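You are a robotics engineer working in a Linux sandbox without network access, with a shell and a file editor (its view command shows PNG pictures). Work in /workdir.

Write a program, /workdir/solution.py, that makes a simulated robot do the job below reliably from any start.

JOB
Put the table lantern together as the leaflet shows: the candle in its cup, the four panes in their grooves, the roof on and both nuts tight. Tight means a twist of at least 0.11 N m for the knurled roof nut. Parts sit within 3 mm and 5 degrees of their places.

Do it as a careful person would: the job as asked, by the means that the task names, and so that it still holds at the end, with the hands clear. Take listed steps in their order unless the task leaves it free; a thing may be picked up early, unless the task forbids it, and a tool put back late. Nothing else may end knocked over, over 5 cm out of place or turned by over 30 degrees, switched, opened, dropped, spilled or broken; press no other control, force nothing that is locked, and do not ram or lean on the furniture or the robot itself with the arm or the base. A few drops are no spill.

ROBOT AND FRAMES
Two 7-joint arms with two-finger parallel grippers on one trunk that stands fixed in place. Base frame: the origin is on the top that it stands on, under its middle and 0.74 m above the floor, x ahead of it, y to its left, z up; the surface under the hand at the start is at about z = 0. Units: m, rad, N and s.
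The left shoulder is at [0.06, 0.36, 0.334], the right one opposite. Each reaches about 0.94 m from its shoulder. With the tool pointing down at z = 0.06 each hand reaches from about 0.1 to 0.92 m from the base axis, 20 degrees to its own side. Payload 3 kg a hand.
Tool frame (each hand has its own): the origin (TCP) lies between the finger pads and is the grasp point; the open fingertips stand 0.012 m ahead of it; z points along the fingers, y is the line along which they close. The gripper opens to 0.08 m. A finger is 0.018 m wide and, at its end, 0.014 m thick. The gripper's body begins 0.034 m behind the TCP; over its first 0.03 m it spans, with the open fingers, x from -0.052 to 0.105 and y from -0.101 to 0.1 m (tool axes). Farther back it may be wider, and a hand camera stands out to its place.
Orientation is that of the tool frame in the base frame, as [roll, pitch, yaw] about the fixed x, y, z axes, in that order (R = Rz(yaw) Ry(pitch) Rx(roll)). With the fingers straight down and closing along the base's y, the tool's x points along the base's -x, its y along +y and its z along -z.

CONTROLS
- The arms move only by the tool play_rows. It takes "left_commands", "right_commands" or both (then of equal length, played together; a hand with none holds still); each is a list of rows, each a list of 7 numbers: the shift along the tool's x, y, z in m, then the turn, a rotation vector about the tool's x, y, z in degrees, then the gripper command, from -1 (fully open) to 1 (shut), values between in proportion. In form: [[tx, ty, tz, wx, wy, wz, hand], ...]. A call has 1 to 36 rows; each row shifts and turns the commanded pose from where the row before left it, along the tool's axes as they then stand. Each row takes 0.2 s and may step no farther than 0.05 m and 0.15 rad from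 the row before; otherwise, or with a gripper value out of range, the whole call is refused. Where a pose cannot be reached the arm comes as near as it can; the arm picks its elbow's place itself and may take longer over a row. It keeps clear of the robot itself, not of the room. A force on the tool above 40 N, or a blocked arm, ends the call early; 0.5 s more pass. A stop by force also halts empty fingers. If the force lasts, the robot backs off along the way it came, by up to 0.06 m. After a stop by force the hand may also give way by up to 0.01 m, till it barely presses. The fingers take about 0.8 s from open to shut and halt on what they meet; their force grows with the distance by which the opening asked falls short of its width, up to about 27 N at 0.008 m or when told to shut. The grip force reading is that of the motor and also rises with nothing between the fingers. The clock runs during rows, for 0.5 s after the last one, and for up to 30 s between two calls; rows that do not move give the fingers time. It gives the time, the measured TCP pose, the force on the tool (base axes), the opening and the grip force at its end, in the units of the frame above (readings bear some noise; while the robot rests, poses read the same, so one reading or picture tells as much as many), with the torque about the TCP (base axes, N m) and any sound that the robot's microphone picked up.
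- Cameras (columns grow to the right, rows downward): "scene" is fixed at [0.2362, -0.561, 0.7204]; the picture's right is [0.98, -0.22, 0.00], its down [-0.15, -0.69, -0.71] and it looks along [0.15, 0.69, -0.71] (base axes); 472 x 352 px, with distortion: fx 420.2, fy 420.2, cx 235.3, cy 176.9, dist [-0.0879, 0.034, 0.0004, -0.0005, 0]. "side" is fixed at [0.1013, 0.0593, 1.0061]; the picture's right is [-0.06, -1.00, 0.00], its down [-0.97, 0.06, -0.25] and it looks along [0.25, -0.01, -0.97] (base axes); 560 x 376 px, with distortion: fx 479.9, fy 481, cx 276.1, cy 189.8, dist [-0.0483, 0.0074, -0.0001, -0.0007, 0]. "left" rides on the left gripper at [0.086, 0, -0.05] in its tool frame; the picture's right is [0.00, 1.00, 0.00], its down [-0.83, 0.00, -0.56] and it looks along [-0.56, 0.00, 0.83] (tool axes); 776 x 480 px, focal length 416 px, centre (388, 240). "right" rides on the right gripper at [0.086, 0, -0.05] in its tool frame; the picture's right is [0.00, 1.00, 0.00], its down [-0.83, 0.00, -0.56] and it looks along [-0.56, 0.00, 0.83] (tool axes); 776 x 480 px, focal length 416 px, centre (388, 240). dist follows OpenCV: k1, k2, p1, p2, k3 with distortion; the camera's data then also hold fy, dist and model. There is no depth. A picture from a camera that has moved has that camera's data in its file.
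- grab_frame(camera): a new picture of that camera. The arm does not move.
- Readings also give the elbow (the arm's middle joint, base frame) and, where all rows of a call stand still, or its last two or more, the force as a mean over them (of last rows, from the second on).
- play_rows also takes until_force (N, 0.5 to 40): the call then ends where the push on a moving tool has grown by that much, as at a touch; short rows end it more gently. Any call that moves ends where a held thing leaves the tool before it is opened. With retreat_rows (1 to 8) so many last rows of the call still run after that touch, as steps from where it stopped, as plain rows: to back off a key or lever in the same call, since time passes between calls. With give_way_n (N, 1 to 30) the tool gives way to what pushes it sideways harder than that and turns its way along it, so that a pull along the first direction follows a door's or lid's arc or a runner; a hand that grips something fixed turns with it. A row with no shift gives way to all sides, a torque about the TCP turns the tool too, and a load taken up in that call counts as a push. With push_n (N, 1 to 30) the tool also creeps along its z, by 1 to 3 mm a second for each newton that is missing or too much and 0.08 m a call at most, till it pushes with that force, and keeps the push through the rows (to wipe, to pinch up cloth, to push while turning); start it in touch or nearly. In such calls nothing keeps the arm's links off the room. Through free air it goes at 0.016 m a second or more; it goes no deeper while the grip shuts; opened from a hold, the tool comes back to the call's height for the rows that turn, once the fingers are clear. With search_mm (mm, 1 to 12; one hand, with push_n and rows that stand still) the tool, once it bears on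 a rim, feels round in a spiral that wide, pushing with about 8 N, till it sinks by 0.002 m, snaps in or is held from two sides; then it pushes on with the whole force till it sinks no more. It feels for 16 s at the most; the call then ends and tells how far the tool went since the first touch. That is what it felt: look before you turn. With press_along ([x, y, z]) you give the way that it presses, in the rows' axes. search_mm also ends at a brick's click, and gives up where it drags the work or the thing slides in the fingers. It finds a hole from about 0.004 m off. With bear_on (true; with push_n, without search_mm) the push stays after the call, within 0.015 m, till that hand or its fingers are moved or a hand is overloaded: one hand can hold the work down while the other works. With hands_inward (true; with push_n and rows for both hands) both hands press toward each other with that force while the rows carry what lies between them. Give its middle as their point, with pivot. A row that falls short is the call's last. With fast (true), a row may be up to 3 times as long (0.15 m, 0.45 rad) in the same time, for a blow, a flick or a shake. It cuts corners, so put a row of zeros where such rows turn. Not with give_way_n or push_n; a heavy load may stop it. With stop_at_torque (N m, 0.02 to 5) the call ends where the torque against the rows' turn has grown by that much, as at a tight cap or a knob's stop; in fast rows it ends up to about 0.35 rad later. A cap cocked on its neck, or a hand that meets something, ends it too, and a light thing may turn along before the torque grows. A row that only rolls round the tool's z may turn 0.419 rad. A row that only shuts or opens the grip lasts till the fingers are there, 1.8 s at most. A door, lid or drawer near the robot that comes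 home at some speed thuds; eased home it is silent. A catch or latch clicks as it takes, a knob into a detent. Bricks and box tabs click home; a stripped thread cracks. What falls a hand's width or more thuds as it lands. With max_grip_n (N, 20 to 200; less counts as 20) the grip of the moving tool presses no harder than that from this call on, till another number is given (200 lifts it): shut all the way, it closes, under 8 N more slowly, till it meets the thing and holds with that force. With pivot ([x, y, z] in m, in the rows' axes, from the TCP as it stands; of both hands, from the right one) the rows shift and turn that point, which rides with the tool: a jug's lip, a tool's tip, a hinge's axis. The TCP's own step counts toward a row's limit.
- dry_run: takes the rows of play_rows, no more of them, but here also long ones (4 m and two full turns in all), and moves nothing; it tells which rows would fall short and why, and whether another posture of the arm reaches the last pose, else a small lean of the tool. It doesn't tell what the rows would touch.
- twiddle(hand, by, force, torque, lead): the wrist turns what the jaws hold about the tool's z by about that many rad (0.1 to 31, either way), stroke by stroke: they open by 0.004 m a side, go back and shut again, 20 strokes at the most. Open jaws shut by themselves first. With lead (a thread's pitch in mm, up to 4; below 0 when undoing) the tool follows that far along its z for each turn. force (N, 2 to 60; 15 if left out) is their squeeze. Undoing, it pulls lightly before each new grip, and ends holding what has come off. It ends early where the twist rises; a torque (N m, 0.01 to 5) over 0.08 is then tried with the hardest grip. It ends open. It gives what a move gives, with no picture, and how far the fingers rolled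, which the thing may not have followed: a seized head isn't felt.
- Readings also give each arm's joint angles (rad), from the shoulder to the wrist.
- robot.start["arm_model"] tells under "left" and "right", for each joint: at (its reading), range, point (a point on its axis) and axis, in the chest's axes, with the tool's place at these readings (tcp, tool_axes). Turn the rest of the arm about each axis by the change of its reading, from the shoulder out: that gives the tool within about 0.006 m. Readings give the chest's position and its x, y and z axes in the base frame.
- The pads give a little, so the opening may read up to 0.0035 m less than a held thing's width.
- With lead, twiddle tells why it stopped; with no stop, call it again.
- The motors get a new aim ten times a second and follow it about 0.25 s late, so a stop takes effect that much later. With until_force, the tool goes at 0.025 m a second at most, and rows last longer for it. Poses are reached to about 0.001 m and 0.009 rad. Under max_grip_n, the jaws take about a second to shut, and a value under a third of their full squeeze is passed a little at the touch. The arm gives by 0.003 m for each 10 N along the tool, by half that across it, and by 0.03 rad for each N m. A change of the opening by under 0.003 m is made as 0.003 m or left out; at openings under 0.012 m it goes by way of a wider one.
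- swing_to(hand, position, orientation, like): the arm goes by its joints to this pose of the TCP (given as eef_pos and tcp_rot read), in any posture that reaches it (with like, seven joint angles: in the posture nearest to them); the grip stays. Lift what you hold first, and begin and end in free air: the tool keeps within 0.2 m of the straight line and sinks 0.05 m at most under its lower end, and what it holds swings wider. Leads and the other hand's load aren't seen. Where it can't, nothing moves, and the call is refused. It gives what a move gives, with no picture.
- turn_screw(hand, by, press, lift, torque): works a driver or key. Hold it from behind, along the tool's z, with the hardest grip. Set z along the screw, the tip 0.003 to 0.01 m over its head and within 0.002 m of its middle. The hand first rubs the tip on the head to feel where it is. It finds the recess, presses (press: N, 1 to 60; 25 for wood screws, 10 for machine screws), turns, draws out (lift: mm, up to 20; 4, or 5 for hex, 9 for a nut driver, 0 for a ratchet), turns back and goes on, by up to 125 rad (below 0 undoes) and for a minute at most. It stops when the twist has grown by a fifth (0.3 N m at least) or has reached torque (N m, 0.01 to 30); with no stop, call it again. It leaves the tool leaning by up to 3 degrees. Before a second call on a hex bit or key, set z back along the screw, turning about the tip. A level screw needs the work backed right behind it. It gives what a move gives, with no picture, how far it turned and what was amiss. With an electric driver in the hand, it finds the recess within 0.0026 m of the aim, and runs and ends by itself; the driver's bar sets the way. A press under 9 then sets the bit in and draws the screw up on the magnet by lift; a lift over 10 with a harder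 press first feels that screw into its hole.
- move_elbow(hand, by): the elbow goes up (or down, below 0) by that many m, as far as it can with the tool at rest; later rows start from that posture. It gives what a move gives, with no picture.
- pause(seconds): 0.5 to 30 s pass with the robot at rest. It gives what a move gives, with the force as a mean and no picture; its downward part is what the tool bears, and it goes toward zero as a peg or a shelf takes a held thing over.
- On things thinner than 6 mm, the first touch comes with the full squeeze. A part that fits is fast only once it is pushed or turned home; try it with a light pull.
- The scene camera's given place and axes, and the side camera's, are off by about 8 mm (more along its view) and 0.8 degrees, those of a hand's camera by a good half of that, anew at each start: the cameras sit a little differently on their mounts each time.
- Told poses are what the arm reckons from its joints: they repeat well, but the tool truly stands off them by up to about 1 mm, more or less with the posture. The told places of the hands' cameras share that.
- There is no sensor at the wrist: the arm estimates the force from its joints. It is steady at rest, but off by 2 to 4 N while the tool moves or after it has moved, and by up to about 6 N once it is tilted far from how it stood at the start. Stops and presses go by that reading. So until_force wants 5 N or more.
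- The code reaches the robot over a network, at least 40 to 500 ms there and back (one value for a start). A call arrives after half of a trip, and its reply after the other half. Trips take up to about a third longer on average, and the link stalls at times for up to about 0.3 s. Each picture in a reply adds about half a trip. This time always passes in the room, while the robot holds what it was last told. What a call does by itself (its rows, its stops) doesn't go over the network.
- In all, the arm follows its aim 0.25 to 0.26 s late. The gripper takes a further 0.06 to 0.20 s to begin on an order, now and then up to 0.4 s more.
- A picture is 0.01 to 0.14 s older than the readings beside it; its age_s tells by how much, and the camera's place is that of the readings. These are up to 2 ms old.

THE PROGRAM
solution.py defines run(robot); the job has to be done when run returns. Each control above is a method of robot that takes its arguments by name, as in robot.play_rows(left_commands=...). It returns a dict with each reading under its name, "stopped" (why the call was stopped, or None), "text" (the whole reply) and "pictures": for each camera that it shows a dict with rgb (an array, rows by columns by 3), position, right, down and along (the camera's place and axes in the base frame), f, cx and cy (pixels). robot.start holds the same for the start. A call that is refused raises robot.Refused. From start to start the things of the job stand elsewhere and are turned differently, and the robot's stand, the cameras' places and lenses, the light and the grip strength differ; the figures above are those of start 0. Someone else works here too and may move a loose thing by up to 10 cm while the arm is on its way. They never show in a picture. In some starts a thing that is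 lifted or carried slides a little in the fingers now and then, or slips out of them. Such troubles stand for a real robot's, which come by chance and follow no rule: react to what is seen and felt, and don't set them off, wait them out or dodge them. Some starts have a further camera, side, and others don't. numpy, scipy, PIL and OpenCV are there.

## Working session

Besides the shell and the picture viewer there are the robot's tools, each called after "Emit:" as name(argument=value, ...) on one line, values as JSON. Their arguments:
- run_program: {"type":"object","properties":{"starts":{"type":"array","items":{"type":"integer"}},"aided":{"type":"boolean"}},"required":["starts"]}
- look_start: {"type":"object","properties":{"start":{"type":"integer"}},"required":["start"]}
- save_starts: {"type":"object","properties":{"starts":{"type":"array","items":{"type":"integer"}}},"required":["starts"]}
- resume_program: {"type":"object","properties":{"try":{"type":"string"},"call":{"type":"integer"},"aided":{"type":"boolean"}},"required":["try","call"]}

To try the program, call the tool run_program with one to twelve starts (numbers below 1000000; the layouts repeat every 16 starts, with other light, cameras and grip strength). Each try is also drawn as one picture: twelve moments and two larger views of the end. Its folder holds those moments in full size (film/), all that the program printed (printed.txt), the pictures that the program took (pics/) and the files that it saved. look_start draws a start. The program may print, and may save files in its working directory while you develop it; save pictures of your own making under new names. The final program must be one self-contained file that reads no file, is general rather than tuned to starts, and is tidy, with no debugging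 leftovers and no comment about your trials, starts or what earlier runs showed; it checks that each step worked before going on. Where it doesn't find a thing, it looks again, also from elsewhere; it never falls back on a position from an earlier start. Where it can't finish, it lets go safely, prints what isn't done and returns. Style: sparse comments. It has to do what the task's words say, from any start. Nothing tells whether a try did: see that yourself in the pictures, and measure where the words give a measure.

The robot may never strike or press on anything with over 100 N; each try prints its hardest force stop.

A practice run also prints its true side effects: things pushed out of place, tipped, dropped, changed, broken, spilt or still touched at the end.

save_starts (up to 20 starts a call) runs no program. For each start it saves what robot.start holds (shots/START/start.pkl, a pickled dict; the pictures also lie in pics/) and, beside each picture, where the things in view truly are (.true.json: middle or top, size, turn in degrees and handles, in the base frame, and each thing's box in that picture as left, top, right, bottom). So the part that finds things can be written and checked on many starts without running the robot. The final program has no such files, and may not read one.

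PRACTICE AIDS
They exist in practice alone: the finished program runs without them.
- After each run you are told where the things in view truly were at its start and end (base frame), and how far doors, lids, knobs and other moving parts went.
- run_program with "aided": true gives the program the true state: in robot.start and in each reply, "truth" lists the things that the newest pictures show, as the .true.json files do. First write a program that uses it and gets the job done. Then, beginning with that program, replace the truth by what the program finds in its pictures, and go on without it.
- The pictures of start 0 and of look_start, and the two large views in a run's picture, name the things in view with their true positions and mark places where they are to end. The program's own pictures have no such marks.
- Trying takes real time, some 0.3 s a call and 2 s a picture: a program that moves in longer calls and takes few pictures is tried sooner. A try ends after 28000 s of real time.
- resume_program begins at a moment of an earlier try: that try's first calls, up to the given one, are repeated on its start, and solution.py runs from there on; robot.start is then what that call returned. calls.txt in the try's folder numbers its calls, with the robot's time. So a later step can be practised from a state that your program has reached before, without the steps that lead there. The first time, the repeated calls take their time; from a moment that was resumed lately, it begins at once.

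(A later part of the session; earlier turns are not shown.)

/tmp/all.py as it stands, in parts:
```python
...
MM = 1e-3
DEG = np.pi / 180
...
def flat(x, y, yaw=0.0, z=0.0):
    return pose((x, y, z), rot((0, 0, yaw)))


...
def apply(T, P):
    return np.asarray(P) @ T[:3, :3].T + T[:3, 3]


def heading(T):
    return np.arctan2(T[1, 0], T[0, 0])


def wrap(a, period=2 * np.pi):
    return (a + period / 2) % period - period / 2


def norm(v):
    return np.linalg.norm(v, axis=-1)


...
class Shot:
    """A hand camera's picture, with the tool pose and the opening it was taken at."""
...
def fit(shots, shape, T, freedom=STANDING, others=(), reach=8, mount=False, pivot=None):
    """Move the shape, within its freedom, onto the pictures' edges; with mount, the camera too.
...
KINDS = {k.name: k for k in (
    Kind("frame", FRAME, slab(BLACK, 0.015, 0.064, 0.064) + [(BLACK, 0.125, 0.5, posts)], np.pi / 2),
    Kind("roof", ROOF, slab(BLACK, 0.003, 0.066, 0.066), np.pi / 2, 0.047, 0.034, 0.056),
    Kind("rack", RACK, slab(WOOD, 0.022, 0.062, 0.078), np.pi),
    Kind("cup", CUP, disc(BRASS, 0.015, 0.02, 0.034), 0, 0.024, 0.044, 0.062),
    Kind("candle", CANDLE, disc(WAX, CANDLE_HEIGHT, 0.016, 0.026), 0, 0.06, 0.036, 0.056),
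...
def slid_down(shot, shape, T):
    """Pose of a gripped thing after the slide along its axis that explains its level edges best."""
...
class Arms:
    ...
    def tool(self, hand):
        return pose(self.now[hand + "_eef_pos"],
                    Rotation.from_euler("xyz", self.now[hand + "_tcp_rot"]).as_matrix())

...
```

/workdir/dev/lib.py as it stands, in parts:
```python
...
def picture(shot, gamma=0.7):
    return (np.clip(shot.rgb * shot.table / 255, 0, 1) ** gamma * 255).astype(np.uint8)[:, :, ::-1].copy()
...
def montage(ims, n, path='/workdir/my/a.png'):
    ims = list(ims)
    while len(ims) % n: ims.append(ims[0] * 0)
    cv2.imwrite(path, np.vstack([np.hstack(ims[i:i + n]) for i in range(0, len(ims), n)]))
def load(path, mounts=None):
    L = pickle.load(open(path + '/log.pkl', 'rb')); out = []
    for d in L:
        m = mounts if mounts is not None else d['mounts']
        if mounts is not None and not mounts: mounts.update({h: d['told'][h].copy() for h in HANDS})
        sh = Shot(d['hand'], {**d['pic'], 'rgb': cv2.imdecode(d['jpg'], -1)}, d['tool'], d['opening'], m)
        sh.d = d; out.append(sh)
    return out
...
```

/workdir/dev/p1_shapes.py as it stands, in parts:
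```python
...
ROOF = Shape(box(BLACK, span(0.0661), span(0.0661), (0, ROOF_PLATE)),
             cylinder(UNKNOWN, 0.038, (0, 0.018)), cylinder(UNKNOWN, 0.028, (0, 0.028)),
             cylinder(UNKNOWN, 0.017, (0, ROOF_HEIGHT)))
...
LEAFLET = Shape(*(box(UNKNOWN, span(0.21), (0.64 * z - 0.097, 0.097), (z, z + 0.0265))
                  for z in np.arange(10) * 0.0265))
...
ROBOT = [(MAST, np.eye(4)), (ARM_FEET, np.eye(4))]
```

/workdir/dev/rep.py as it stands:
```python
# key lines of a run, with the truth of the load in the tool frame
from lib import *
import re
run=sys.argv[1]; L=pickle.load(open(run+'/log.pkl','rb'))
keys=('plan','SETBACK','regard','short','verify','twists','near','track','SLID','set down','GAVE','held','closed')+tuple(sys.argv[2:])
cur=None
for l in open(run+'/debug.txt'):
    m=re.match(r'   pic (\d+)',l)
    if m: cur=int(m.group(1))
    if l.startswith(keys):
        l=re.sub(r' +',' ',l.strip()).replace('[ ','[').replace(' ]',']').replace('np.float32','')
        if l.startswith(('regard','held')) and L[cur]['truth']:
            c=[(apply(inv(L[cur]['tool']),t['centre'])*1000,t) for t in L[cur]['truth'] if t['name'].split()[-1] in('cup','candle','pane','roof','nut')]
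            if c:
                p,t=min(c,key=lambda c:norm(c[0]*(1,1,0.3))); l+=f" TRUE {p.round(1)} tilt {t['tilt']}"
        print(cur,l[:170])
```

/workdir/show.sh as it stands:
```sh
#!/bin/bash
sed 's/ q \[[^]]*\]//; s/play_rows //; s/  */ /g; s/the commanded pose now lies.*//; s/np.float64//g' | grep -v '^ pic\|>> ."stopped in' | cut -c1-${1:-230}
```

```bash
cd /workdir; python3 dev/sum.py runs/031_*
```

```text
== runs/031_start16
 cal 0.91 cal 0.93 lea rac roo can cup nut nut
cup r 2.14 f135 L0: n(0.5,-0.8;0.99) nf(-0.2,-0.2;0.7) sh(0.0,0.2,-0.1) v0.55
candle l 1.15 f10 L0: n(-0.3,-0.3;0.82) nf(0.1,-0.2;0.75) sh(0.2,-0.5,-0.4) v1.0
pane l 0.59 f-87 L0: n(0.8,-0.6;0.48) nf(-0.1,0.1;0.99) sh(0.6,-0.9,-0.7) v1.0
pane l 0.82 f-88 L0: n(0.7,-0.5;0.56) nf(-0.3,-0.2;0.95) sh(0.7,-0.2,-0.6) v1.0
pane r 1.45 f92 L0: n(0.2,2.0;0.63) nf(-0.1,-0.1;0.92) sh(0.5,1.1,-0.5) v0.87
pane r 0.91 f92 L0: n(-0.8,2.4;0.71) nf(0.0,0.0;0.82) sh(-0.8,-0.5,-0.0) v0.94
roof r 0.56 f-18 L0: n(-0.5,-0.3;0.9) nf(0.0,0.0;0.0) sh(0.2,0.2,0.1) v0.99
nut r 1.97 f-105 L0: n(-0.6,-0.1;0.93) nf(-0.4,-1.6;1.0) sh(-0.2,-0.2,0.9) v0.78 n(0.2,-1.6;1.0) tw25(0.25,0.5)
nut l 7.25 f-85 L20: n(-0.0,-0.2;0.99) nf(-0.9,-0.1;0.86) sh(0.5,-0.6,0.8) v0.98 n(-1.4,0.3;0.8) tw26(0.27,0.5)
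== runs/031_start17
 cal 0.95 cal 0.96 lea rac roo can cup nut nut
cup r 1.9 f-140 L0: n(0.1,0.2;0.84) nf(-0.0,0.5;0.68) sh(0.7,-0.4,-0.6) v0.71
candle l 1.4 f-5 L0: n(0.4,0.0;0.88) nf(0.1,0.9;0.8) sh(-0.3,-0.1,-1.5) v1.0
pane l 1.19 f-104 L0: n(-0.7,-1.9;0.68) nf(0.2,0.2;0.99) sh(1.2,-1.0,-0.6) v1.0
pane l 1.34 f-104 L0: n(0.6,-1.0;0.24) <SETBACK the pane isn't under the hand>
pane l 3.09 f-104 L0: n(-0.6,-2.1;0.78) nf(0.1,0.2;0.86) sh(-0.1,-0.1,-0.3) v1.0
pane l 3.42 f-104 L0: n(0.3,-1.1;0.5) <SETBACK the left arm stopped: stopped in row 4 (left hand): the held thing left the tool; the commanded pose is now the measured one>
pane l 3.4 f-104 L0: n(0.8,-1.6;0.42) nf(0.2,1.1;0.92) sh(0.6,-1.1,-0.4) v0.94
pane l 3.82 f-104 L0: n(-0.1,-1.6;0.62) nf(0.0,1.3;0.89) sh(-0.3,-1.2,-0.2) v0.95
roof r 1.41 f138 L0:
roof r 0.62 f138 L0: n(0.4,-0.7;0.99) nf(-0.1,-0.1;1.0) sh(0.4,-0.2,0.3) v0.99
nut r 1.74 f-115 L0: n(0.9,0.2;0.87) nf(-0.6,0.2;1.0) sh(-0.1,0.3,0.6) v0.87 n(-0.7,0.4;0.96) tw25(0.26,0.6)
nut l 5.76 f-10 L10: n(0.4,0.1;1.0) nf(-0.6,0.3;1.0) sh(-0.1,0.5,0.6) v0.9 n(-0.4,-0.2;0.97) tw26(0.29,0.5)
== runs/031_start20
 cal 0.94 cal 0.91 lea rac roo can cup nut nut
cup l 2.64 f-160 L0: n(0.1,0.3;0.98) nf(0.2,-0.2;0.83) sh(-0.1,-0.3,-0.6) v0.72
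candle l 0.38 f155 L0: n(0.2,-0.4;0.53) SLID[0. 0. -1.5] [-0. 0. 0.] nf(-0.0,0.1;0.75) sh(0.6,0.1,-1.7) v0.91
pane r 1.79 f-88 L0: n(-0.1,-0.1;0.91) nf(-0.3,-0.4;0.96) sh(1.0,0.6,-0.4) v0.97
pane r 1.28 f-88 L0: n(0.4,-0.1;0.85) nf(0.7,-0.6;0.93) sh(-0.7,0.0,-0.2) v0.94
pane l 4.35 f92 L0: n(0.4,-0.3;0.97) nf(-0.1,0.2;0.78) sh(0.5,-0.6,0.0) v1.0
pane l 5.0 f92 L-12: n(0.3,-0.0;0.98) nf(-0.0,0.1;0.87) sh(0.8,-0.7,0.8) v1.0
roof l 0.0 f-99 L0:
roof l 0.0 f-109 L0: n(0.0,0.5;0.63) <SETBACK the left arm stopped: stopped in row 5 (left hand): the held thing left the tool; the commanded pose is now the measured one>
roof l 0.0 f-109 L0: n(0.2,0.2;0.84) nf(0.0,0.0;0.0) sh(0.4,-0.5,0.1) v0.98
nut l 1.45 f150 L0: n(0.7,-0.2;0.94) <SETBACK the nut has slipped out>
nut l 1.46 f150 L0: n(0.9,-0.3;0.94) nf(0.1,0.8;0.96) sh(-0.2,-0.0,0.5) v0.89 n(0.0,1.0;0.97) tw25(0.27,0.4)
nut l 4.8 f-35 L10: n(-0.3,0.3;1.0) tr-frame0.69 nf(-0.1,0.4;0.96) sh(-0.1,-0.1,0.9) v0.86 n(0.2,0.4;0.98) tw26(0.32,0.4)
== runs/031_start21
 cal 0.93 cal 0.88 lea rac roo can cup nut nut
cup r 1.39 f-120 L0: n(0.4,0.2;0.97) <SETBACK the right arm stopped: stopped in row 4 (right hand): the held thing left the tool; the commanded pose is now the measured one>
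cup r 1.39 f-120 L0: n(0.8,-0.2;0.96) nf(0.5,-0.6;0.63) sh(-0.5,0.3,-0.7) v0.61
candle r 0.35 f-160 L0: n(0.1,0.1;0.45) SLID[-0. 0. -2.] [0. -0. -0.] nf(0.1,-0.1;0.8) sh(0.7,0.1,-2.7) v0.92
pane l 1.39 f-101 L0: n(-0.1,0.1;0.72) nf(-0.3,0.3;0.98) sh(0.8,-0.4,-0.6) v1.0
pane l 0.59 f-101 L0: n(-0.3,-0.5;0.51) nf(0.1,-0.2;0.99) sh(0.5,-0.4,-0.3) v0.98
pane l 0.82 f-101 L0: n(-0.1,0.2;0.81) nf(0.0,0.0;0.83) sh(0.1,-0.4,-0.2) v0.97
pane l 0.85 f-101 L0: n(0.3,0.1;0.75) nf(0.4,-0.1;0.82) sh(-0.2,-0.3,-0.5) v0.93
roof l 0.02 f-88 L0: tr-frame0.67 n(0.2,0.0;1.0) tr-frame0.52 nf(0.9,-0.1;0.57) sh(-0.5,-0.3,0.0) v0.99
nut r 2.22 f-155 L0: n(0.0,0.0;0.0) <SETBACK the nut isn't under the hand>
nut r 1.42 f20 L0: tr-nut0.0 <SETBACK the nut has been moved>
nut r 1.46 f135 L0: n(0.4,-0.8;0.86) nf(-0.1,0.1;1.0) sh(0.1,-0.3,0.6) v0.78 n(0.4,-0.2;0.97) tw25(0.23,0.8)
nut l 4.55 f-80 L0:xxxxxxxxxxxxxxxxxxxxxxxxxxxxxxxxxxxxxx n(-0.7,0.2;0.99) nf(-0.5,-0.1;0.96) sh(-0.3,0.3,0.3) v1.0 n(-1.3,-0.1;0.79) tw26(0.28,0.8)
== runs/031_start22
 cal 0.92 cal 0.93 lea rac roo can cup nut nut
cup l 2.28 f10 L0: n(-0.9,-0.3;0.99) nf(0.4,-0.4;0.59) sh(-0.4,-0.2,-0.2) v0.59
candle r 1.79 f70 L0: n(-0.4,-0.1;0.6) SLID[0. 0. 3.5] [0. 0. -0.] nf(-0.6,-0.1;0.9) sh(0.5,0.1,3.3) v1.0
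pane r 0.85 f122 L0: n(-1.4,-0.0;0.42) <SETBACK the right arm stopped: stopped in row 3 (right hand): the held thing left the tool; the commanded pose is now the measured one>
pane r 0.75 f122 L0: n(0.0,0.5;0.44) nf(-0.3,-0.5;1.0) sh(-0.1,1.0,-0.3) v0.97
pane r 1.03 f122 L0: n(-1.3,0.6;0.21) <SETBACK the pane isn't under the hand>
pane r 1.05 f-59 L0: n(0.1,0.2;0.95) nf(-0.0,-0.2;0.92) sh(-0.9,-0.1,-0.1) v0.98
pane r 1.71 f-58 L0: n(-0.3,0.1;0.92) nf(0.5,-0.3;0.89) sh(-0.9,-0.3,-0.3) v0.98
pane l 3.95 f122 L-12: n(0.4,-0.4;0.93) SLID[1.34 -0. 1.04] [-0. -0.67 0.] nf(-0.1,0.1;0.92) sh(0.2,-0.3,-0.1) v0.95
roof l 0.0 f-113 L0:
roof l 0.0 f-108 L0: n(0.5,0.4;1.0) nf(0.0,0.0;0.0) sh(0.1,-0.2,0.1) v0.93
nut l 1.61 f-45 L0: n(-0.3,-0.0;0.94) SLID[-0. -0. 1.5] [0. 0. 0.] nf(0.9,-0.1;1.0) sh(-0.2,0.3,1.3) v0.87 n(1.4,0.3;0.92) tw25(0.23,0.6)
nut r 2.51 f60 L0: n(-0.8,-0.4;0.97) nf(-0.1,0.5;1.0) SLID[0. 0. -1.5] [0. 0. 0.] sh(-0.0,-0.4,1.7) v0.92 n(-0.1,0.3;0.96) tw26(0.21,0.6)
== runs/031_start25
 cal 0.92 cal 0.93 lea rac roo can cup nut nut
cup r 1.78 f25 L0: n(-1.5,-0.4;0.85) nf(-0.4,0.5;0.69) sh(-0.1,0.1,-0.2) v0.7
candle r 0.48 f10 L0: n(0.4,0.8;0.83) nf(-0.1,0.4;0.81) sh(0.1,-0.5,0.7) v0.98
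pane l 1.39 f-118 L0: n(-0.6,1.2;1.0) nf(0.1,0.1;1.0) sh(0.6,0.6,-0.7) v1.0
pane l 0.59 f-119 L0: n(-0.5,0.9;1.0) nf(0.0,0.7;0.88) sh(-0.6,-0.9,-0.2) v0.96
pane l 0.59 f-119 L0: n(-0.4,0.4;1.0) nf(-0.2,0.7;0.89) sh(-0.1,-0.9,-0.3) v0.91
pane l 0.63 f-119 L0: n(-0.2,0.9;0.93) nf(0.4,0.7;0.77) sh(0.5,-0.8,119.6) nf(0.1,0.8;0.78) sh(0.3,-0.2,119.1) nf(-0.1,1.0;0.78) sh(0.4,-0.9,119.7) nf(-0.2,1.2;0.69) sh(0.5,-0.7,119.7) nf(0.1,1.2;0.77) sh(0.5,-0.7,119.6) nf(0.3,0.8;0.78) sh(-0.5,-0.6,0.0) v1.0
roof l 0.54 f-141 L0:
roof l 0.51 f-141 L0: n(-1.1,2.5;0.85) SLID[0.45 0.37 1.44] [-0.35 0.43 0.01] nf(0.0,0.0;0.0) sh(0.4,-0.7,14.4) nf(0.0,0.0;0.0) sh(0.2,-0.3,14.4) nf(0.0,0.0;0.0) sh(0.1,-0.0,0.1) v0.99
nut r 2.37 f-170 L0: n(0.1,0.6;0.82) nf(-0.2,1.4;1.0) sh(-0.2,-0.1,1.0) v0.89 n(-1.4,1.7;0.97) tw25(0.17,0.8)
nut r 1.69 f-155 L0: n(-0.9,0.3;0.96) nf(-0.6,0.4;1.0) sh(0.7,0.3,0.1) v0.86 n(0.4,0.9;0.93) tw26(0.18,0.8)
== runs/031_start27
 cal 0.91 cal 0.97 lea rac roo can cup nut nut
cup r 2.16 f25 L0: n(0.3,-0.1;0.78) nf(0.3,-0.1;0.84) sh(-0.7,-0.1,-0.4) v0.62
candle r 4.65 f55 L10: n(-0.0,-0.6;0.62) nf(0.9,0.5;0.73) sh(0.7,0.4,-0.0) v0.98
pane r 0.87 f-34 L0: n(-0.0,0.0;0.78) nf(-0.2,0.2;0.99) sh(1.0,-0.4,0.0) v1.0
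pane r 1.53 f-34 L0: n(0.2,0.4;0.65) nf(0.5,-0.2;0.91) sh(0.1,-0.9,-0.3) v0.94
pane l 2.32 f146 L0: n(-0.2,-0.3;0.62) nf(0.4,-0.2;0.81) sh(0.2,-0.1,-0.1) v0.9
pane l 2.83 f146 L0: n(0.1,-0.0;0.98) nf(0.6,0.3;0.89) sh(-0.2,-0.3,-0.3) v0.81
roof r 1.25 f152 L0: n(0.9,0.3;0.96) nf(0.0,0.0;0.0) SLID[-0.75 0.67 -0.83] [1.33 1.65 -2.13] sh(0.1,-0.3,0.1) v0.99
nut r 1.78 f175 L0: n(1.3,-0.1;0.86) nf(0.9,0.5;1.0) sh(-0.3,-0.1,0.1) v0.97 n(0.8,0.2;0.94) tw25(0.36,0.6)
nut l 7.35 f-80 L10: n(0.7,0.2;0.93) <SETBACK the left arm stopped: fell short> nf(1.2,-0.4;0.96) sh(-0.5,0.1,0.5) v0.84 n(0.8,-1.2;0.8) tw26(0.27,0.6)
== runs/031_start29
 cal 0.92 cal 0.93 lea rac roo can cup nut nut
cup r 2.33 f135 L0: n(0.1,-0.9;0.95) nf(0.1,-0.1;0.62) sh(-0.1,0.1,-0.1) v0.7
candle r 0.38 f165 L0: n(0.3,0.1;0.41) nf(0.2,0.2;0.8) sh(0.2,-0.4,-1.2) v1.0
pane l 1.39 f-99 L0: n(0.7,0.3;0.72) nf(0.2,0.2;0.97) sh(0.0,-0.4,-0.1) v0.98
pane l 0.59 f-99 L0: n(0.2,0.2;0.79) nf(-0.1,0.1;0.93) sh(0.7,-0.8,-0.2) v1.0
pane l 0.65 f-99 L0: n(0.1,0.5;0.75) nf(-0.2,0.5;0.92) sh(-0.1,-0.6,-0.1) v0.98
pane l 0.79 f-99 L0: n(0.3,-0.5;0.63) nf(0.3,-0.3;0.87) sh(-0.2,-0.2,-0.3) v0.97
roof l 0.19 f-24 L0:
roof l 0.2 f-24 L0: n(-0.6,-0.1;0.87) nf(0.0,0.0;0.0) sh(-0.2,-0.7,-0.0) v0.92
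nut r 2.23 f95 L0: n(0.0,0.0;0.0) <SETBACK the nut isn't under the hand>
nut r 1.43 f-160 L0: tr-nut0.0 <SETBACK the nut has been moved>
nut r 1.81 f-25 L0: n(-0.1,-0.3;0.97) nf(0.6,0.5;1.0) sh(-0.1,0.2,0.5) v0.86 n(0.4,0.0;0.92) tw25(0.32,0.4)
nut l 6.81 f170 L20: n(0.2,-0.5;0.98) nf(0.0,0.7;0.92) sh(-0.2,-0.5,0.7) v1.0 n(-1.0,0.7;0.99) tw26(0.21,0.4)
== runs/031_start30
 cal 0.93 cal 0.95 lea rac roo can cup nut nut
cup r 2.26 f140 L0: n(0.6,-0.8;0.92) nf(0.2,0.2;0.44) sh(-0.0,0.8,-0.4) v0.67
candle r 0.35 f-135 L0: n(0.3,-0.1;0.52) SLID[0. 0. -2.5] [-0. -0. -0.] nf(0.3,0.2;0.74) sh(-0.2,0.0,-2.8) v0.98
pane r 0.66 f99 L0: n(0.3,-0.3;0.95) nf(0.2,-0.1;0.93) sh(0.6,0.6,-0.1) v0.84
pane r 0.74 f99 L0: n(0.5,-0.5;0.96) nf(0.3,-0.2;0.88) sh(0.5,0.4,-0.6) v0.9
pane r 1.16 f99 L0: n(0.7,0.6;0.95) nf(0.1,-0.2;0.9) sh(-0.5,0.2,-0.2) v1.0
pane l 1.39 f-81 L0: n(0.2,1.0;0.98) nf(-0.4,-0.3;0.82) sh(0.9,0.0,-0.2) v0.9
roof r 1.82 f112 L0:
roof r 1.01 f112 L0: n(0.3,0.2;0.98) SLID[1.37 0.24 0.41] [0.49 -2.81 0.04] nf(-0.1,-0.1;0.79) SLID[-0.87 -0.13 4.39] [0.05 -0.27 0.] sh(0.0,-0.2,22.4) SLID[2.04 0.35 2.91] [0.36 -2.07 -0.04] nf(0.3,0.0;0.79) SLID[0.77 0.13 -2.53] [0.23 -1.32 0.03] sh(-0.6,0.2,23.0) SLID[3.18 0.54 -1.04] [0.48 -2.84 -0.05] nf(-0.1,-0.5;0.94) sh(-0.1,0.2,23.2) SLID[2.74 0.47 0.03] [0.33 -1.99 -0.12] nf(0.0,0.4;0.92) sh(0.3,-1.5,20.9) SLID[2.15 0.35 0.78] [0.17 -1.21 -0.19] nf(0.1,-0.1;0.96) SLID[0.25 0.05 -1.79] [0.1 -0.53 0.02] sh(0.0,-0.5,20.5) nf(-0.1,-0.1;0.97) sh(-0.2,-0.1,20.4) SLID[1.54 0.26 -0.38] [0.57 -3.3 -0.07] nf(-0.1,-0.2;0.96) sh(-0.6,-0.5,20.3) SLID[1.38 0.23 2.13] [0.38 -2.32 -0.1] nf(0.0,0.0;0.0) sh(0.2,0.8,6.1) <SETBACK the roof doesn't go into its seat> SLID[2.31 0.37 -4.87] [0.29 -1.84 -0.13] nf(0.0,0.0;0.0) sh(-0.2,0.8,1.2) v1.0
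nut r 2.53 f45 L0: n(-0.2,-0.4;0.99) nf(0.1,-0.8;1.0) sh(0.1,-0.2,1.0) v0.83 n(0.9,-1.3;0.99) tw25(0.19,0.6)
nut l 2.45 f-90 L0: n(0.4,0.2;0.88) nf(-0.1,-0.3;1.0) sh(0.4,-0.1,0.4) v0.94 n(-0.5,-0.3;0.96) tw26(0.26,0.6)
== runs/031_start31
 cal 0.94 cal 0.95 lea rac roo can cup nut nut
cup l 3.4 f30 L0: n(-0.4,-0.5;0.79) nf(-0.2,0.4;0.71) sh(0.3,0.1,-0.2) v0.71
candle l 0.81 f-110 L0: n(-0.1,0.0;0.56) nf(0.2,0.2;0.81) sh(0.5,-0.4,-1.8) v1.0
pane l 0.59 f-76 L0: n(-0.2,0.3;1.0) nf(-0.1,0.1;0.99) sh(0.9,-0.1,-0.5) v0.94
pane l 0.59 f-76 L0: n(-0.1,-0.3;0.6) nf(-0.2,0.0;0.96) sh(0.7,-0.7,-0.3) v1.0
pane l 0.59 f-76 L0: n(0.2,-0.0;0.96) nf(0.2,0.4;0.92) sh(0.1,-0.6,-0.2) v0.98
pane l 0.61 f-76 L0: n(-0.0,0.6;0.96) nf(0.1,0.2;0.8) sh(-0.7,0.3,-0.6) v1.0
roof r 0.8 f79 L0: n(0.7,-0.1;0.99) SLID[0.05 0.05 -0.71] [0.28 -0.43 3.46] nf(0.7,-0.7;0.97) sh(-0.3,0.3,0.7) v0.99
nut r 1.49 f135 L0: n(0.6,-0.6;0.99) nf(-0.1,0.4;1.0) sh(-0.0,-0.6,1.0) v0.89 n(0.2,0.6;0.89) tw25(0.42,0.5)
nut r 1.53 f-155 L0: n(0.6,0.5;0.92) nf(0.4,0.6;1.0) sh(0.3,0.4,1.0) v0.82 n(1.4,0.6;0.98) tw26(0.38,0.5)
```

```bash
cd /workdir && python3 dev/rep.py runs/031_start30 | awk '/plan roof/{f=1} /plan nut/{f=0} f' | grep -v 'track\|SLID\|near frame' | cut -c1-130; grep -n '40 N\|above' runs/031_start25/debug.txt | ./show.sh 330 | head -3
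```

```text
51 plan roof 1.82 right [339.27 361.92 47.] 112 0
53 plan roof 1.01 right [338.83 361.75 47.] 112 0
56 near roof [0.3 0.18 0.] 0.98
56 held [0.02 0. 47.6] TRUE [-0.  -0.6 68.1] tilt 0
57 regard roof [-0.36 -0.05 0.49] [-0.03 0.15 -0.08] TRUE [ 0.6 -0.1 19.4] tilt 0
58 regard roof [1.37 0.24 0.41] [0.49 -2.81 0.04] TRUE [-1.1 -1.5 23.3] tilt 11
59 regard roof [-0.87 -0.13 4.39] [0.05 -0.27 0.] TRUE [-0.4 -1.9 23.5] tilt 4
59 short by [0.01 -0.2 22.41]
61 regard roof [2.04 0.35 2.91] [0.36 -2.07 -0.04] TRUE [-2.1 -1.8 22.3] tilt 8
62 regard roof [0.77 0.13 -2.53] [0.23 -1.32 0.03] TRUE [-2.4 -1.3 22.8] tilt 3
62 short by [-0.63 0.21 22.97]
64 regard roof [3.18 0.54 -1.04] [0.48 -2.84 -0.05] TRUE [-3.4 -1.1 22. ] tilt 5
65 regard roof [-0.06 -0.01 1.37] [0.1 -0.57 -0.] TRUE [-3.5 -1.6 22.7] tilt 3
65 short by [-0.14 0.25 23.21]
67 regard roof [2.74 0.47 0.03] [0.33 -1.99 -0.12] TRUE [-4.9 -1.3 21.7] tilt 3
68 regard roof [0.26 0.05 -0.39] [0.23 -1.22 0.04] TRUE [-5.2 -1.3 21.9] tilt 3
68 short by [0.3 -1.5 20.92]
70 regard roof [2.15 0.35 0.78] [0.17 -1.21 -0.19] TRUE [-5.8 -1.  21.5] tilt 4
71 regard roof [0.25 0.05 -1.79] [0.1 -0.53 0.02] TRUE [-5.6 -0.6 21.8] tilt 3
71 short by [0. -0.5 20.5]
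73 regard roof [-0.32 -0.04 -0.08] [-0.01 0.21 0.1] TRUE [-5.4 -1.1 21.7] tilt 4
74 regard roof [0.15 0.02 -0.82] [0.15 -0.83 -0.01] TRUE [-6.  -1.2 21.6] tilt 2
74 short by [-0.19 -0.06 20.4]
76 regard roof [1.54 0.26 -0.38] [0.57 -3.3 -0.07] TRUE [-6.3 -1.  21.1] tilt 5
77 regard roof [-0.08 -0.01 0.2] [-0.27 1.52 -0.] TRUE [-7.1 -1.2 21.3] tilt 3
77 short by [-0.62 -0.46 20.3]
79 regard roof [1.38 0.23 2.13] [0.38 -2.32 -0.1] TRUE [-7.6 -1.1 20.9] tilt 7
80 regard roof [0.01 0.01 -1.29] [-0.03 0.22 0.03] TRUE [-6.6 -1.1 20.7] tilt 2
80 short by [0.25 0.8 6.12]
81 SETBACK the roof doesn't go into its seat
83 regard roof [2.31 0.37 -4.87] [0.29 -1.84 -0.13] TRUE [-8.  -0.5 20.4] tilt 9
84 regard roof [-0.03 -0.01 -0.13] [-0.03 0.12 -0.01] TRUE [-8.6 -0.1 20.4] tilt 0
84 short by [-0.17 0.76 1.18]
85 verify roof [-0.52 -0.03 -0.] 1.0 213
238: [159 325.8] left {'until_force': 8} p [289.8 3.6 124.4] r [ -0.12 0.02 -82.83] F [-0.4 0.1 0.7] M [-0.08, 0.1, 0.21] open 0.003 44.7 stopped in row 30 (left hand): the force on the tool passed its limit at 40 N (the readings are from after the stop); the commanded pose is now the measured one
239: >> ['stops so far: 1, the hardest at 40 N', 'stopped in row 30 (left hand): the force on the tool passed its limit at 40 N (the readings are from after the stop); the commanded pose is now the measured one']
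242: >> ['stops so far: 1, the hardest at 40 N']
```

```bash
cd /workdir && python3 dev/rep.py runs/031_start25 | awk '/plan pane 0.63/{f=1} /plan nut/{f=0} f' | grep -v 'SLID' | cut -c1-130; python3 - <<'E'
import pickle
L=pickle.load(open('/workdir/runs/031_start25/log.pkl','rb'))
prev=None
for i,d in enumerate(L):
    for t in d['truth'] or []:
        if t['name'].endswith('frame') and (t['centre'],t['yaw'])!=prev: prev=(t['centre'],t['yaw']); print(i,prev)
E
```

```text
44 plan pane 0.63 left [218.8 -206.59 112.] -119 0
45 track rack [271.53 -235.32 0.] 61.33 moved [0.16 0.19 0.] 1.0
46 near rack [-0.22 0.87 0.] 0.93
47 held [0.46 0. 107.8] TRUE [ 1.6 -1.1 47.4] tilt 0
48 regard pane [-0.47 -0. -0.33] [-0. 0.24 0.] TRUE [ 1.7 -0.4 48. ] tilt 0
49 track frame [341.4 9.3 -0.] 96.82 moved [0. -1.47 -0.] 0.83
49 regard pane [-0. -0. -0.09] [0. 0. -0.] TRUE [ 1.3 -1.  48.5] tilt 12
50 near frame [0.37 0.65 -0.] 0.77
50 regard pane [0.01 -0. 0.1] [-0. -0.01 0.] TRUE [ 0.7 -1.4 48.4] tilt 0
50 short by [0.47 -0.78 119.58]
52 track frame [341.3 9.19 -0.] 96.8 moved [-0.47 -0.75 -0.] 0.81
52 regard pane [-0. 0. 0.17] [-0. 0. 0.] TRUE [ 1.6 -1.5 47.6] tilt 12
53 near frame [0.11 0.79 -0.] 0.78
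53 regard pane [0.03 -0. -0.15] [-0. -0.02 0.] TRUE [ 1.7 -1.4 48.1] tilt 0
53 short by [0.35 -0.21 119.11]
55 track frame [341.6 9.05 -0.] 96.8 moved [0.18 -0.93 -0.] 0.83
55 regard pane [0.17 -0. -0.08] [-0. -0.09 -0.] TRUE [ 1.2 -1.6 47.4] tilt 12
56 near frame [-0.09 1.03 -0.] 0.78
56 regard pane [-0. 0. 0.18] [0. 0. 0.] TRUE [ 0.7 -1.3 47.8] tilt 0
56 short by [0.37 -0.86 119.7]
58 track frame [341.5 9. -0.] 96.81 moved [-0.01 -1.07 -0.] 0.82
58 regard pane [-0. -0. -0.09] [0. 0. 0.] TRUE [ 0.9 -0.7 47.9] tilt 12
59 near frame [-0.18 1.17 -0.] 0.69
59 regard pane [-0. 0. 0.17] [0. 0. 0.] TRUE [ 1.5 -0.4 48. ] tilt 0
59 short by [0.47 -0.65 119.69]
61 track frame [341.43 9.06 -0.] 96.85 moved [0.1 -1.12 -0.] 0.83
61 regard pane [-0.29 -0. -0.22] [-0. 0.14 0.] TRUE [ 1.  -1.5 47.6] tilt 12
62 near frame [0.06 1.19 -0.] 0.77
62 regard pane [0.03 -0. 0.03] [-0. -0.02 0.] TRUE [ 1.5 -0.7 48.2] tilt 0
62 short by [0.51 -0.68 119.59]
64 track frame [341.32 9.28 -0.] 96.83 moved [-0.17 -0.97 -0.] 0.86
64 regard pane [0.01 -0. 0.1] [-0. -0.01 0.] TRUE [ 1.1 -1.3 48.1] tilt 12
65 near frame [0.26 0.75 -0.] 0.78
65 regard pane [0.03 -0. 0.03] [-0. -0.02 0.] TRUE [ 1.3 -1.1 48. ] tilt 0
65 short by [-0.54 -0.55 0.02]
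66 verify pane [-0.44 0.12 -0.] 1.0 41
66 plan roof 0.54 left [388.78 281.59 47.] -141 0
67 track frame [341.3 9.57 -0.] 96.99 moved [-0.28 -0.46 -0.] 0.89
68 track roof [390.13 279.94 -0.] 89.37 moved [1.35 -1.65 -0.] 0.93
68 plan roof 0.51 left [390.13 279.94 47.] -141 0
69 track frame [341.23 9.68 -0.] 97.09 moved [-0.07 0.11 -0.] 0.93
70 track roof [389.94 280.09 -0.] 179.31 moved [-0.19 0.16 -0.] 0.96
71 near roof [-1.05 2.45 0.] 0.85
71 held [-0.01 0. 47.5] TRUE [-0.7 -4.2 68. ] tilt 0
72 regard roof [0.45 0.37 1.44] [-0.35 0.43 0.01] TRUE [-0.6  0.3 18.9] tilt 0
73 track frame [341.61 8.59 -0.] 96.89 moved [0.37 -1.09 -0.] 0.86
73 regard roof [0.04 0.03 -0.07] [0.11 -0.13 -0.] TRUE [-0.6 -0.6 18.2] tilt 12
74 near frame [0. 0. 0.] 0.0
74 regard roof [0.02 0.02 0.05] [-0.11 0.13 0.02] TRUE [-0.4 -0.2 18.1] tilt 0
74 short by [0.44 -0.69 14.42]
76 track frame [341.64 8.52 -0.] 96.88 moved [0.4 -1.16 -0.] 0.84
76 regard roof [-0.33 -0.28 -0.16] [0.02 -0.03 0.03] TRUE [-1.   0.3 17.7] tilt 12
77 near frame [0. 0. 0.] 0.0
77 regard roof [0. 0. 0.14] [-0.21 0.25 0.01] TRUE [-0.9 -0.6 18.4] tilt 0
77 short by [0.18 -0.32 14.4]
79 track frame [341.78 8.58 -0.] 96.87 moved [0.55 -1.1 -0.] 0.85
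79 regard roof [-0.07 -0.06 -0.19] [0.2 -0.25 0.14] TRUE [-0.6 -0.7 18.2] tilt 13
80 near frame [0. 0. 0.] 0.0
80 regard roof [-0.06 -0.05 0.13] [0.02 -0.02 -0.09] TRUE [-0.5 -0.  17.8] tilt 0
80 short by [0.15 -0.02 0.14]
81 verify roof [-0.62 -0.64 -0.] 0.99 223
2 ([0.341, 0.012, 0.076], -83.0)
99 ([0.341, 0.011, 0.076], -83.0)
```

```bash
cd /workdir && cat > dev/v10.py <<'E'
from lib import *
ims=[]
for run,ids in (('runs/031_start25',(51,63)),('runs/031_start30',(57,58,59,60))):
    L=pickle.load(open(run+'/log.pkl','rb'))
    for i in ids:
        d=L[i]; im=picture(Shot(d['hand'], {**d['pic'], 'rgb': cv2.imdecode(d['jpg'], -1)}, d['tool'], d['opening'], d['mounts']),0.55)
        cv2.putText(im,str(i),(5,20),0,0.7,(0,255,0),2); ims.append(im)
montage(ims,2)
E
python3 dev/v10.py
```

```text
(no output)
```

View /workdir/my/a.png

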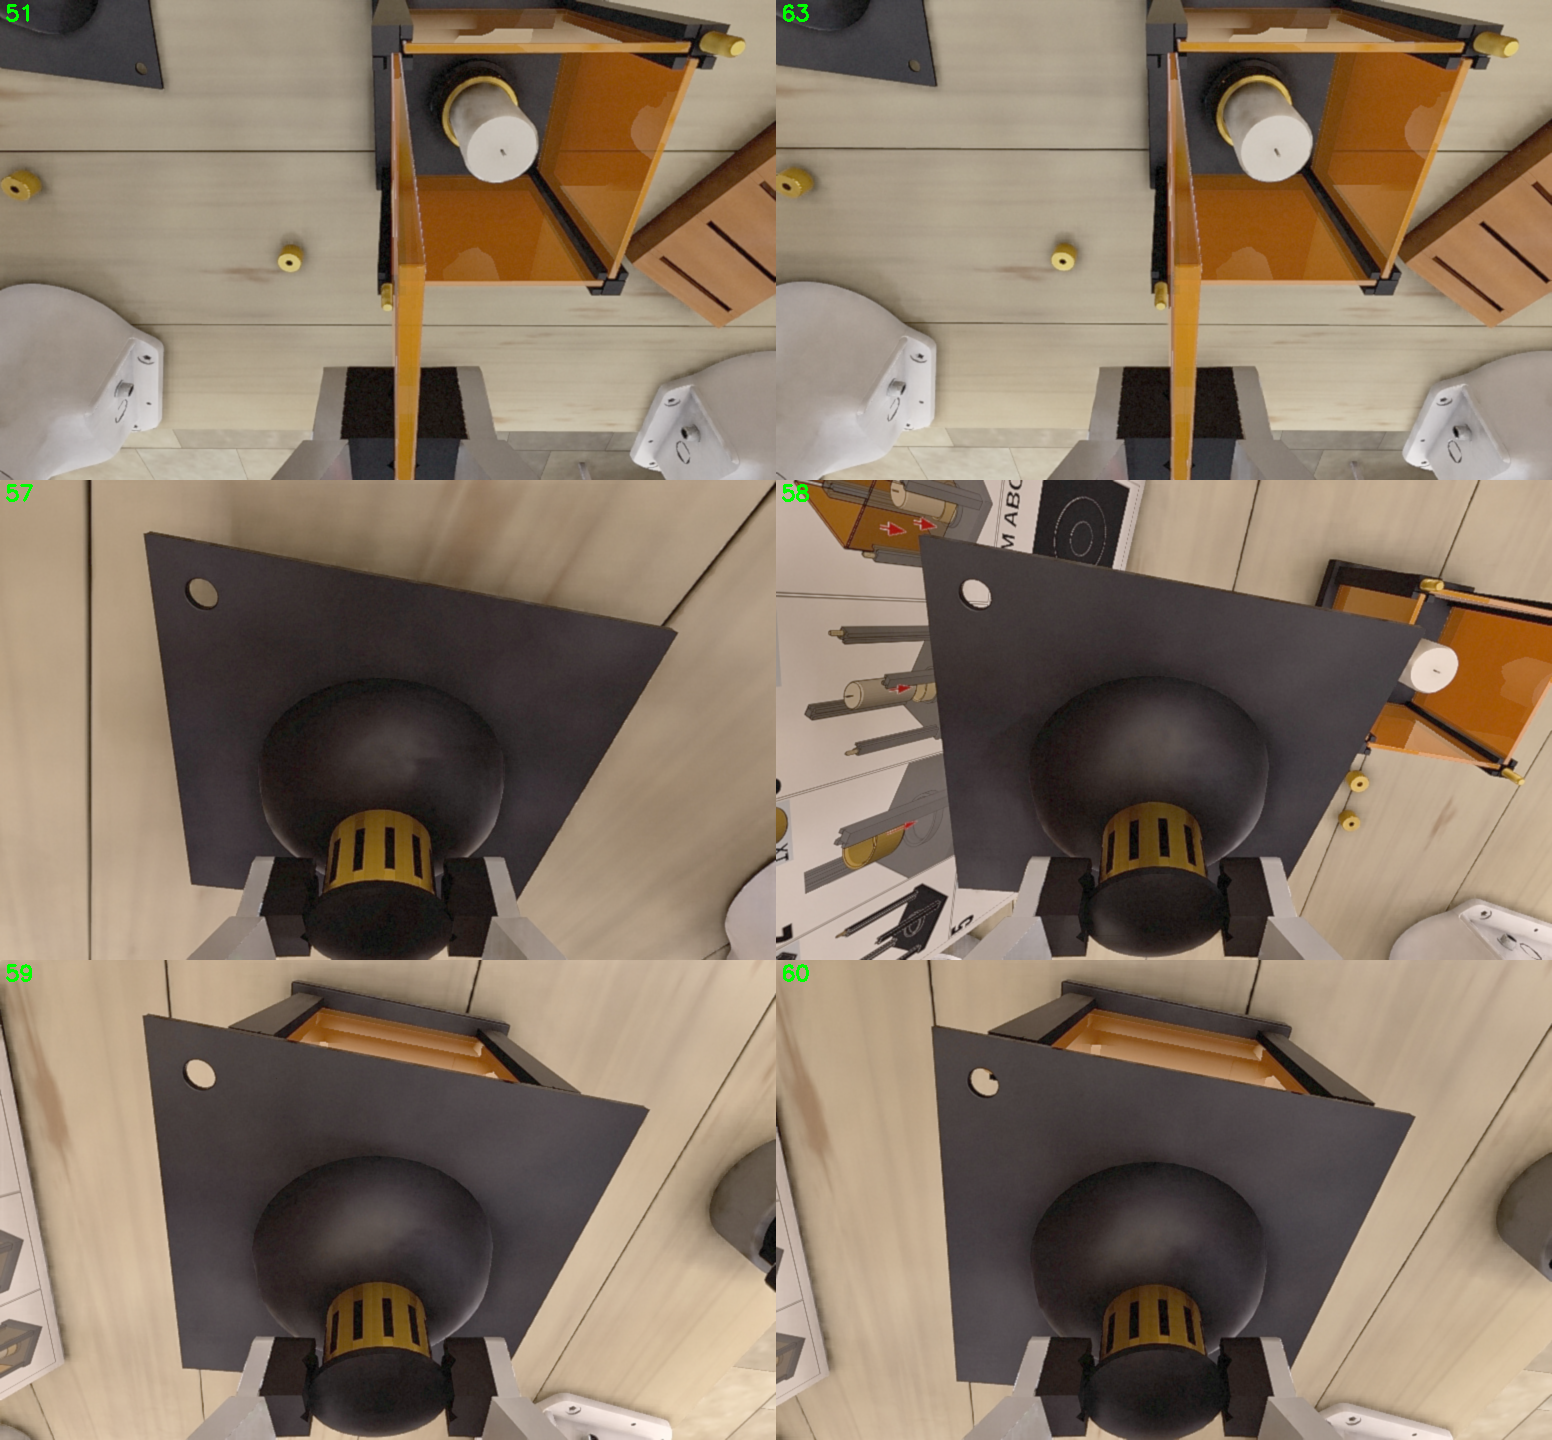

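```bash
cd /workdir && cat >> dev/lib.py <<'E'
def shot_of(d):
    return Shot(d['hand'], {**d['pic'], 'rgb': cv2.imdecode(d['jpg'], -1)}, d['tool'], d['opening'], d['mounts'])
def lines(run):
    import re
    cur = name = None
    for l in open(run + '/debug.txt'):
        m = re.match(r'   pic (\d+)', l)
        if m: cur = int(m.group(1))
        if l.startswith('plan'): name = l.split()[1]
        yield cur, name, l
def vec(l, k=0):
    import re
    return np.array(re.findall(r'\[([^\]]*)\]', l)[k].split(), float)
HALF = {'cup': 13, 'nut': 7, 'candle': 39, 'roof': 28.5, 'pane': 59.5, 'frame': 76, 'rack': 13, 'leaflet': 133}
def true_bodies(L, i, far_from=None):
    out = {}
    for d in L[:i + 1]:
        seen = {}
        for t in d['truth'] or []:
            n = t['name'].split()[-1]
            if n in HALF and (d is L[i] or n in ('frame', 'rack', 'leaflet')): seen.setdefault(n, []).append(t)
        out.update(seen)
    return ROBOT + [(KINDS[n].shape, flat(*t['centre'][:2], t['yaw'] * DEG, t['centre'][2] - HALF[n] * MM)) for n, ts in out.items() for t in ts
                    if far_from is None or n != far_from[0] or norm((t['centre'] - far_from[1])[:2]) > 0.03]
E
cat > dev/l24.py <<'E'
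# roof in hand
from lib import *
V={'old':lambda sh,T,B:fit([sh],ROOF,slid_down(sh,ROOF,T),(0.002,0,0.003,0,0.05,0.02),B,10,pivot=sh.tool),
   'six':lambda sh,T,B:fit([sh],ROOF,T,(0.002,0.001,0.003,0.04,0.05,0.03),B,16,pivot=sh.tool),
   'six0':lambda sh,T,B:fit([sh],ROOF,T,(0.002,0.001,0.003,0.04,0.05,0.03),[b for b in B[2:] if b[0] is not LEAFLET],16,pivot=sh.tool),
   'five':lambda sh,T,B:fit([sh],ROOF,T,(0.0005,0.0002,0.003,0.04,0.05,0.03),[b for b in B[2:] if b[0] is not LEAFLET],16,pivot=sh.tool)}
R={k:[] for k in V}
for run in sys.argv[1:]:
    L=pickle.load(open(run+'/log.pkl','rb'))
    for i,name,l in lines(run):
        if l.startswith('track roof'): yaw=float(l[l.index(']')+1:].split()[0])*DEG
        if name=='roof' and l.startswith('held'):
            h=inv(L[i]['tool'])@flat(0,0,yaw); h[:3,3]=vec(l)*MM; H={k:h for k in V}; n=0
        if name=='roof' and l.startswith('regard'):
            sh=shot_of(L[i]); t=[t for t in L[i]['truth'] if t['name'].endswith('roof')][0]; B=true_bodies(L,i,('roof',sh.tool[:3,3])); out=[]; n+=1
            for k in V:
                T,share=V[k](sh,sh.tool@H[k],B); H[k]=inv(sh.tool)@T
                e=np.r_[sh.tool[:3,:3].T@(apply(T,(0,0,0.0285))-t['centre'])*1000,np.arccos(T[2,2])/DEG-t['tilt'],wrap(heading(T)-t['yaw']*DEG,np.pi/2)/DEG,share]
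                R[k].append(e); out.append(' '.join(f'{x:4.1f}' for x in e))
            if run.endswith('30') and n<8: print(i,*out,sep=' | ')
for k in V: print(k,len(R[k]),np.mean(R[k],0),np.std(R[k],0),np.abs(R[k]).max(0))
E
(python3 dev/l24.py runs/031_start30 > /tmp/a.txt & python3 dev/l24.py runs/031_start{16,17,20,21,22,25,27,29,31} >/tmp/b.txt; wait; cat /tmp/a.txt /tmp/b.txt)
```

```text
57 | -0.2  0.1 -0.8  0.0  0.0  1.0 | -0.2  0.0 -0.8  0.1  0.0  1.0 | -0.2  0.0 -0.8  0.1  0.0  1.0 | -0.2  0.1 -0.8  0.0  0.0  1.0
58 |  1.4  1.5 -4.9 -1.8  0.6  0.5 |  1.1  1.4 -4.5 -1.0  0.6  0.4 |  1.9  1.2 -6.5 -1.8  0.4  0.6 |  1.8  1.2 -6.4 -1.7  0.4  0.6
59 |  2.0  1.8 -9.4 -3.7  0.6  0.7 | -0.3  0.6 -1.3 -0.4 -0.2  1.0 |  1.2  1.5 -6.7 -2.7  0.3  0.7 |  1.1  1.5 -6.5 -2.6  0.3  0.7
61 |  2.8  1.8 -11.3 -1.3  0.5  0.4 | -0.2  0.5 -0.1 -0.4 -0.1  1.0 |  1.3  1.3 -4.8 -1.8  0.2  0.7 |  1.3  1.3 -4.8 -1.9  0.3  0.7
62 |  2.8  1.3 -9.2 -1.8  0.5  0.7 |  0.2 -0.1 -0.8  0.2 -0.2  1.0 |  0.2 -0.0 -0.9  0.2 -0.2  1.0 |  0.2  0.2 -0.9  0.4 -0.2  1.0
64 |  2.0  1.1 -7.8 -2.6  0.4  0.5 | -0.3 -0.2 -0.2 -0.6 -0.1  1.0 | -0.2 -0.2 -0.4 -0.5 -0.1  0.9 | -0.3 -0.0 -0.4 -0.4 -0.1  0.9
65 |  2.6  1.6 -9.5 -2.6  0.4  0.7 | -0.1  0.2 -1.1  0.1 -0.1  1.0 | -0.1  0.3 -1.1  0.2 -0.1  1.0 | -0.2  0.5 -1.2  0.4 -0.1  1.0
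old 19 [ 1.87  1.07 -6.79 -1.18  0.39  0.64] [0.85 0.48 2.72 1.47 0.26 0.16] [ 2.85  1.85 11.35  3.66  0.7   0.99]
six 19 [-0.01  0.08 -0.88 -0.11  0.18  0.95] [0.41 0.42 0.9  0.44 0.3  0.12] [1.08 1.41 4.5  1.03 0.58 1.  ]
six0 19 [ 0.21  0.08 -1.57 -0.4   0.22  0.9 ] [0.62 0.61 1.95 0.84 0.28 0.12] [1.88 1.54 6.65 2.69 0.59 1.  ]
five 19 [ 0.17  0.38 -1.63 -0.22  0.21  0.9 ] [0.63 0.46 1.89 0.85 0.28 0.12] [1.84 1.54 6.51 2.61 0.57 1.  ]
old 32 [ 0.18  0.07 -0.77  0.25  0.11  0.98] [0.4  0.4  0.38 0.55 0.3  0.03] [1.04 0.96 1.57 1.62 0.57 1.  ]
six 32 [ 0.26  0.02 -0.75  0.14  0.14  0.99] [0.42 0.38 0.37 0.23 0.3  0.03] [0.96 0.95 1.43 0.54 0.64 1.  ]
six0 32 [ 0.28  0.02 -0.69  0.11  0.13  0.97] [0.39 0.38 0.34 0.22 0.3  0.04] [0.96 0.95 1.43 0.54 0.64 1.  ]
five 32 [ 0.29  0.02 -0.69  0.1   0.13  0.97] [0.39 0.38 0.34 0.22 0.3  0.04] [0.99 0.93 1.43 0.55 0.64 1.  ]
```

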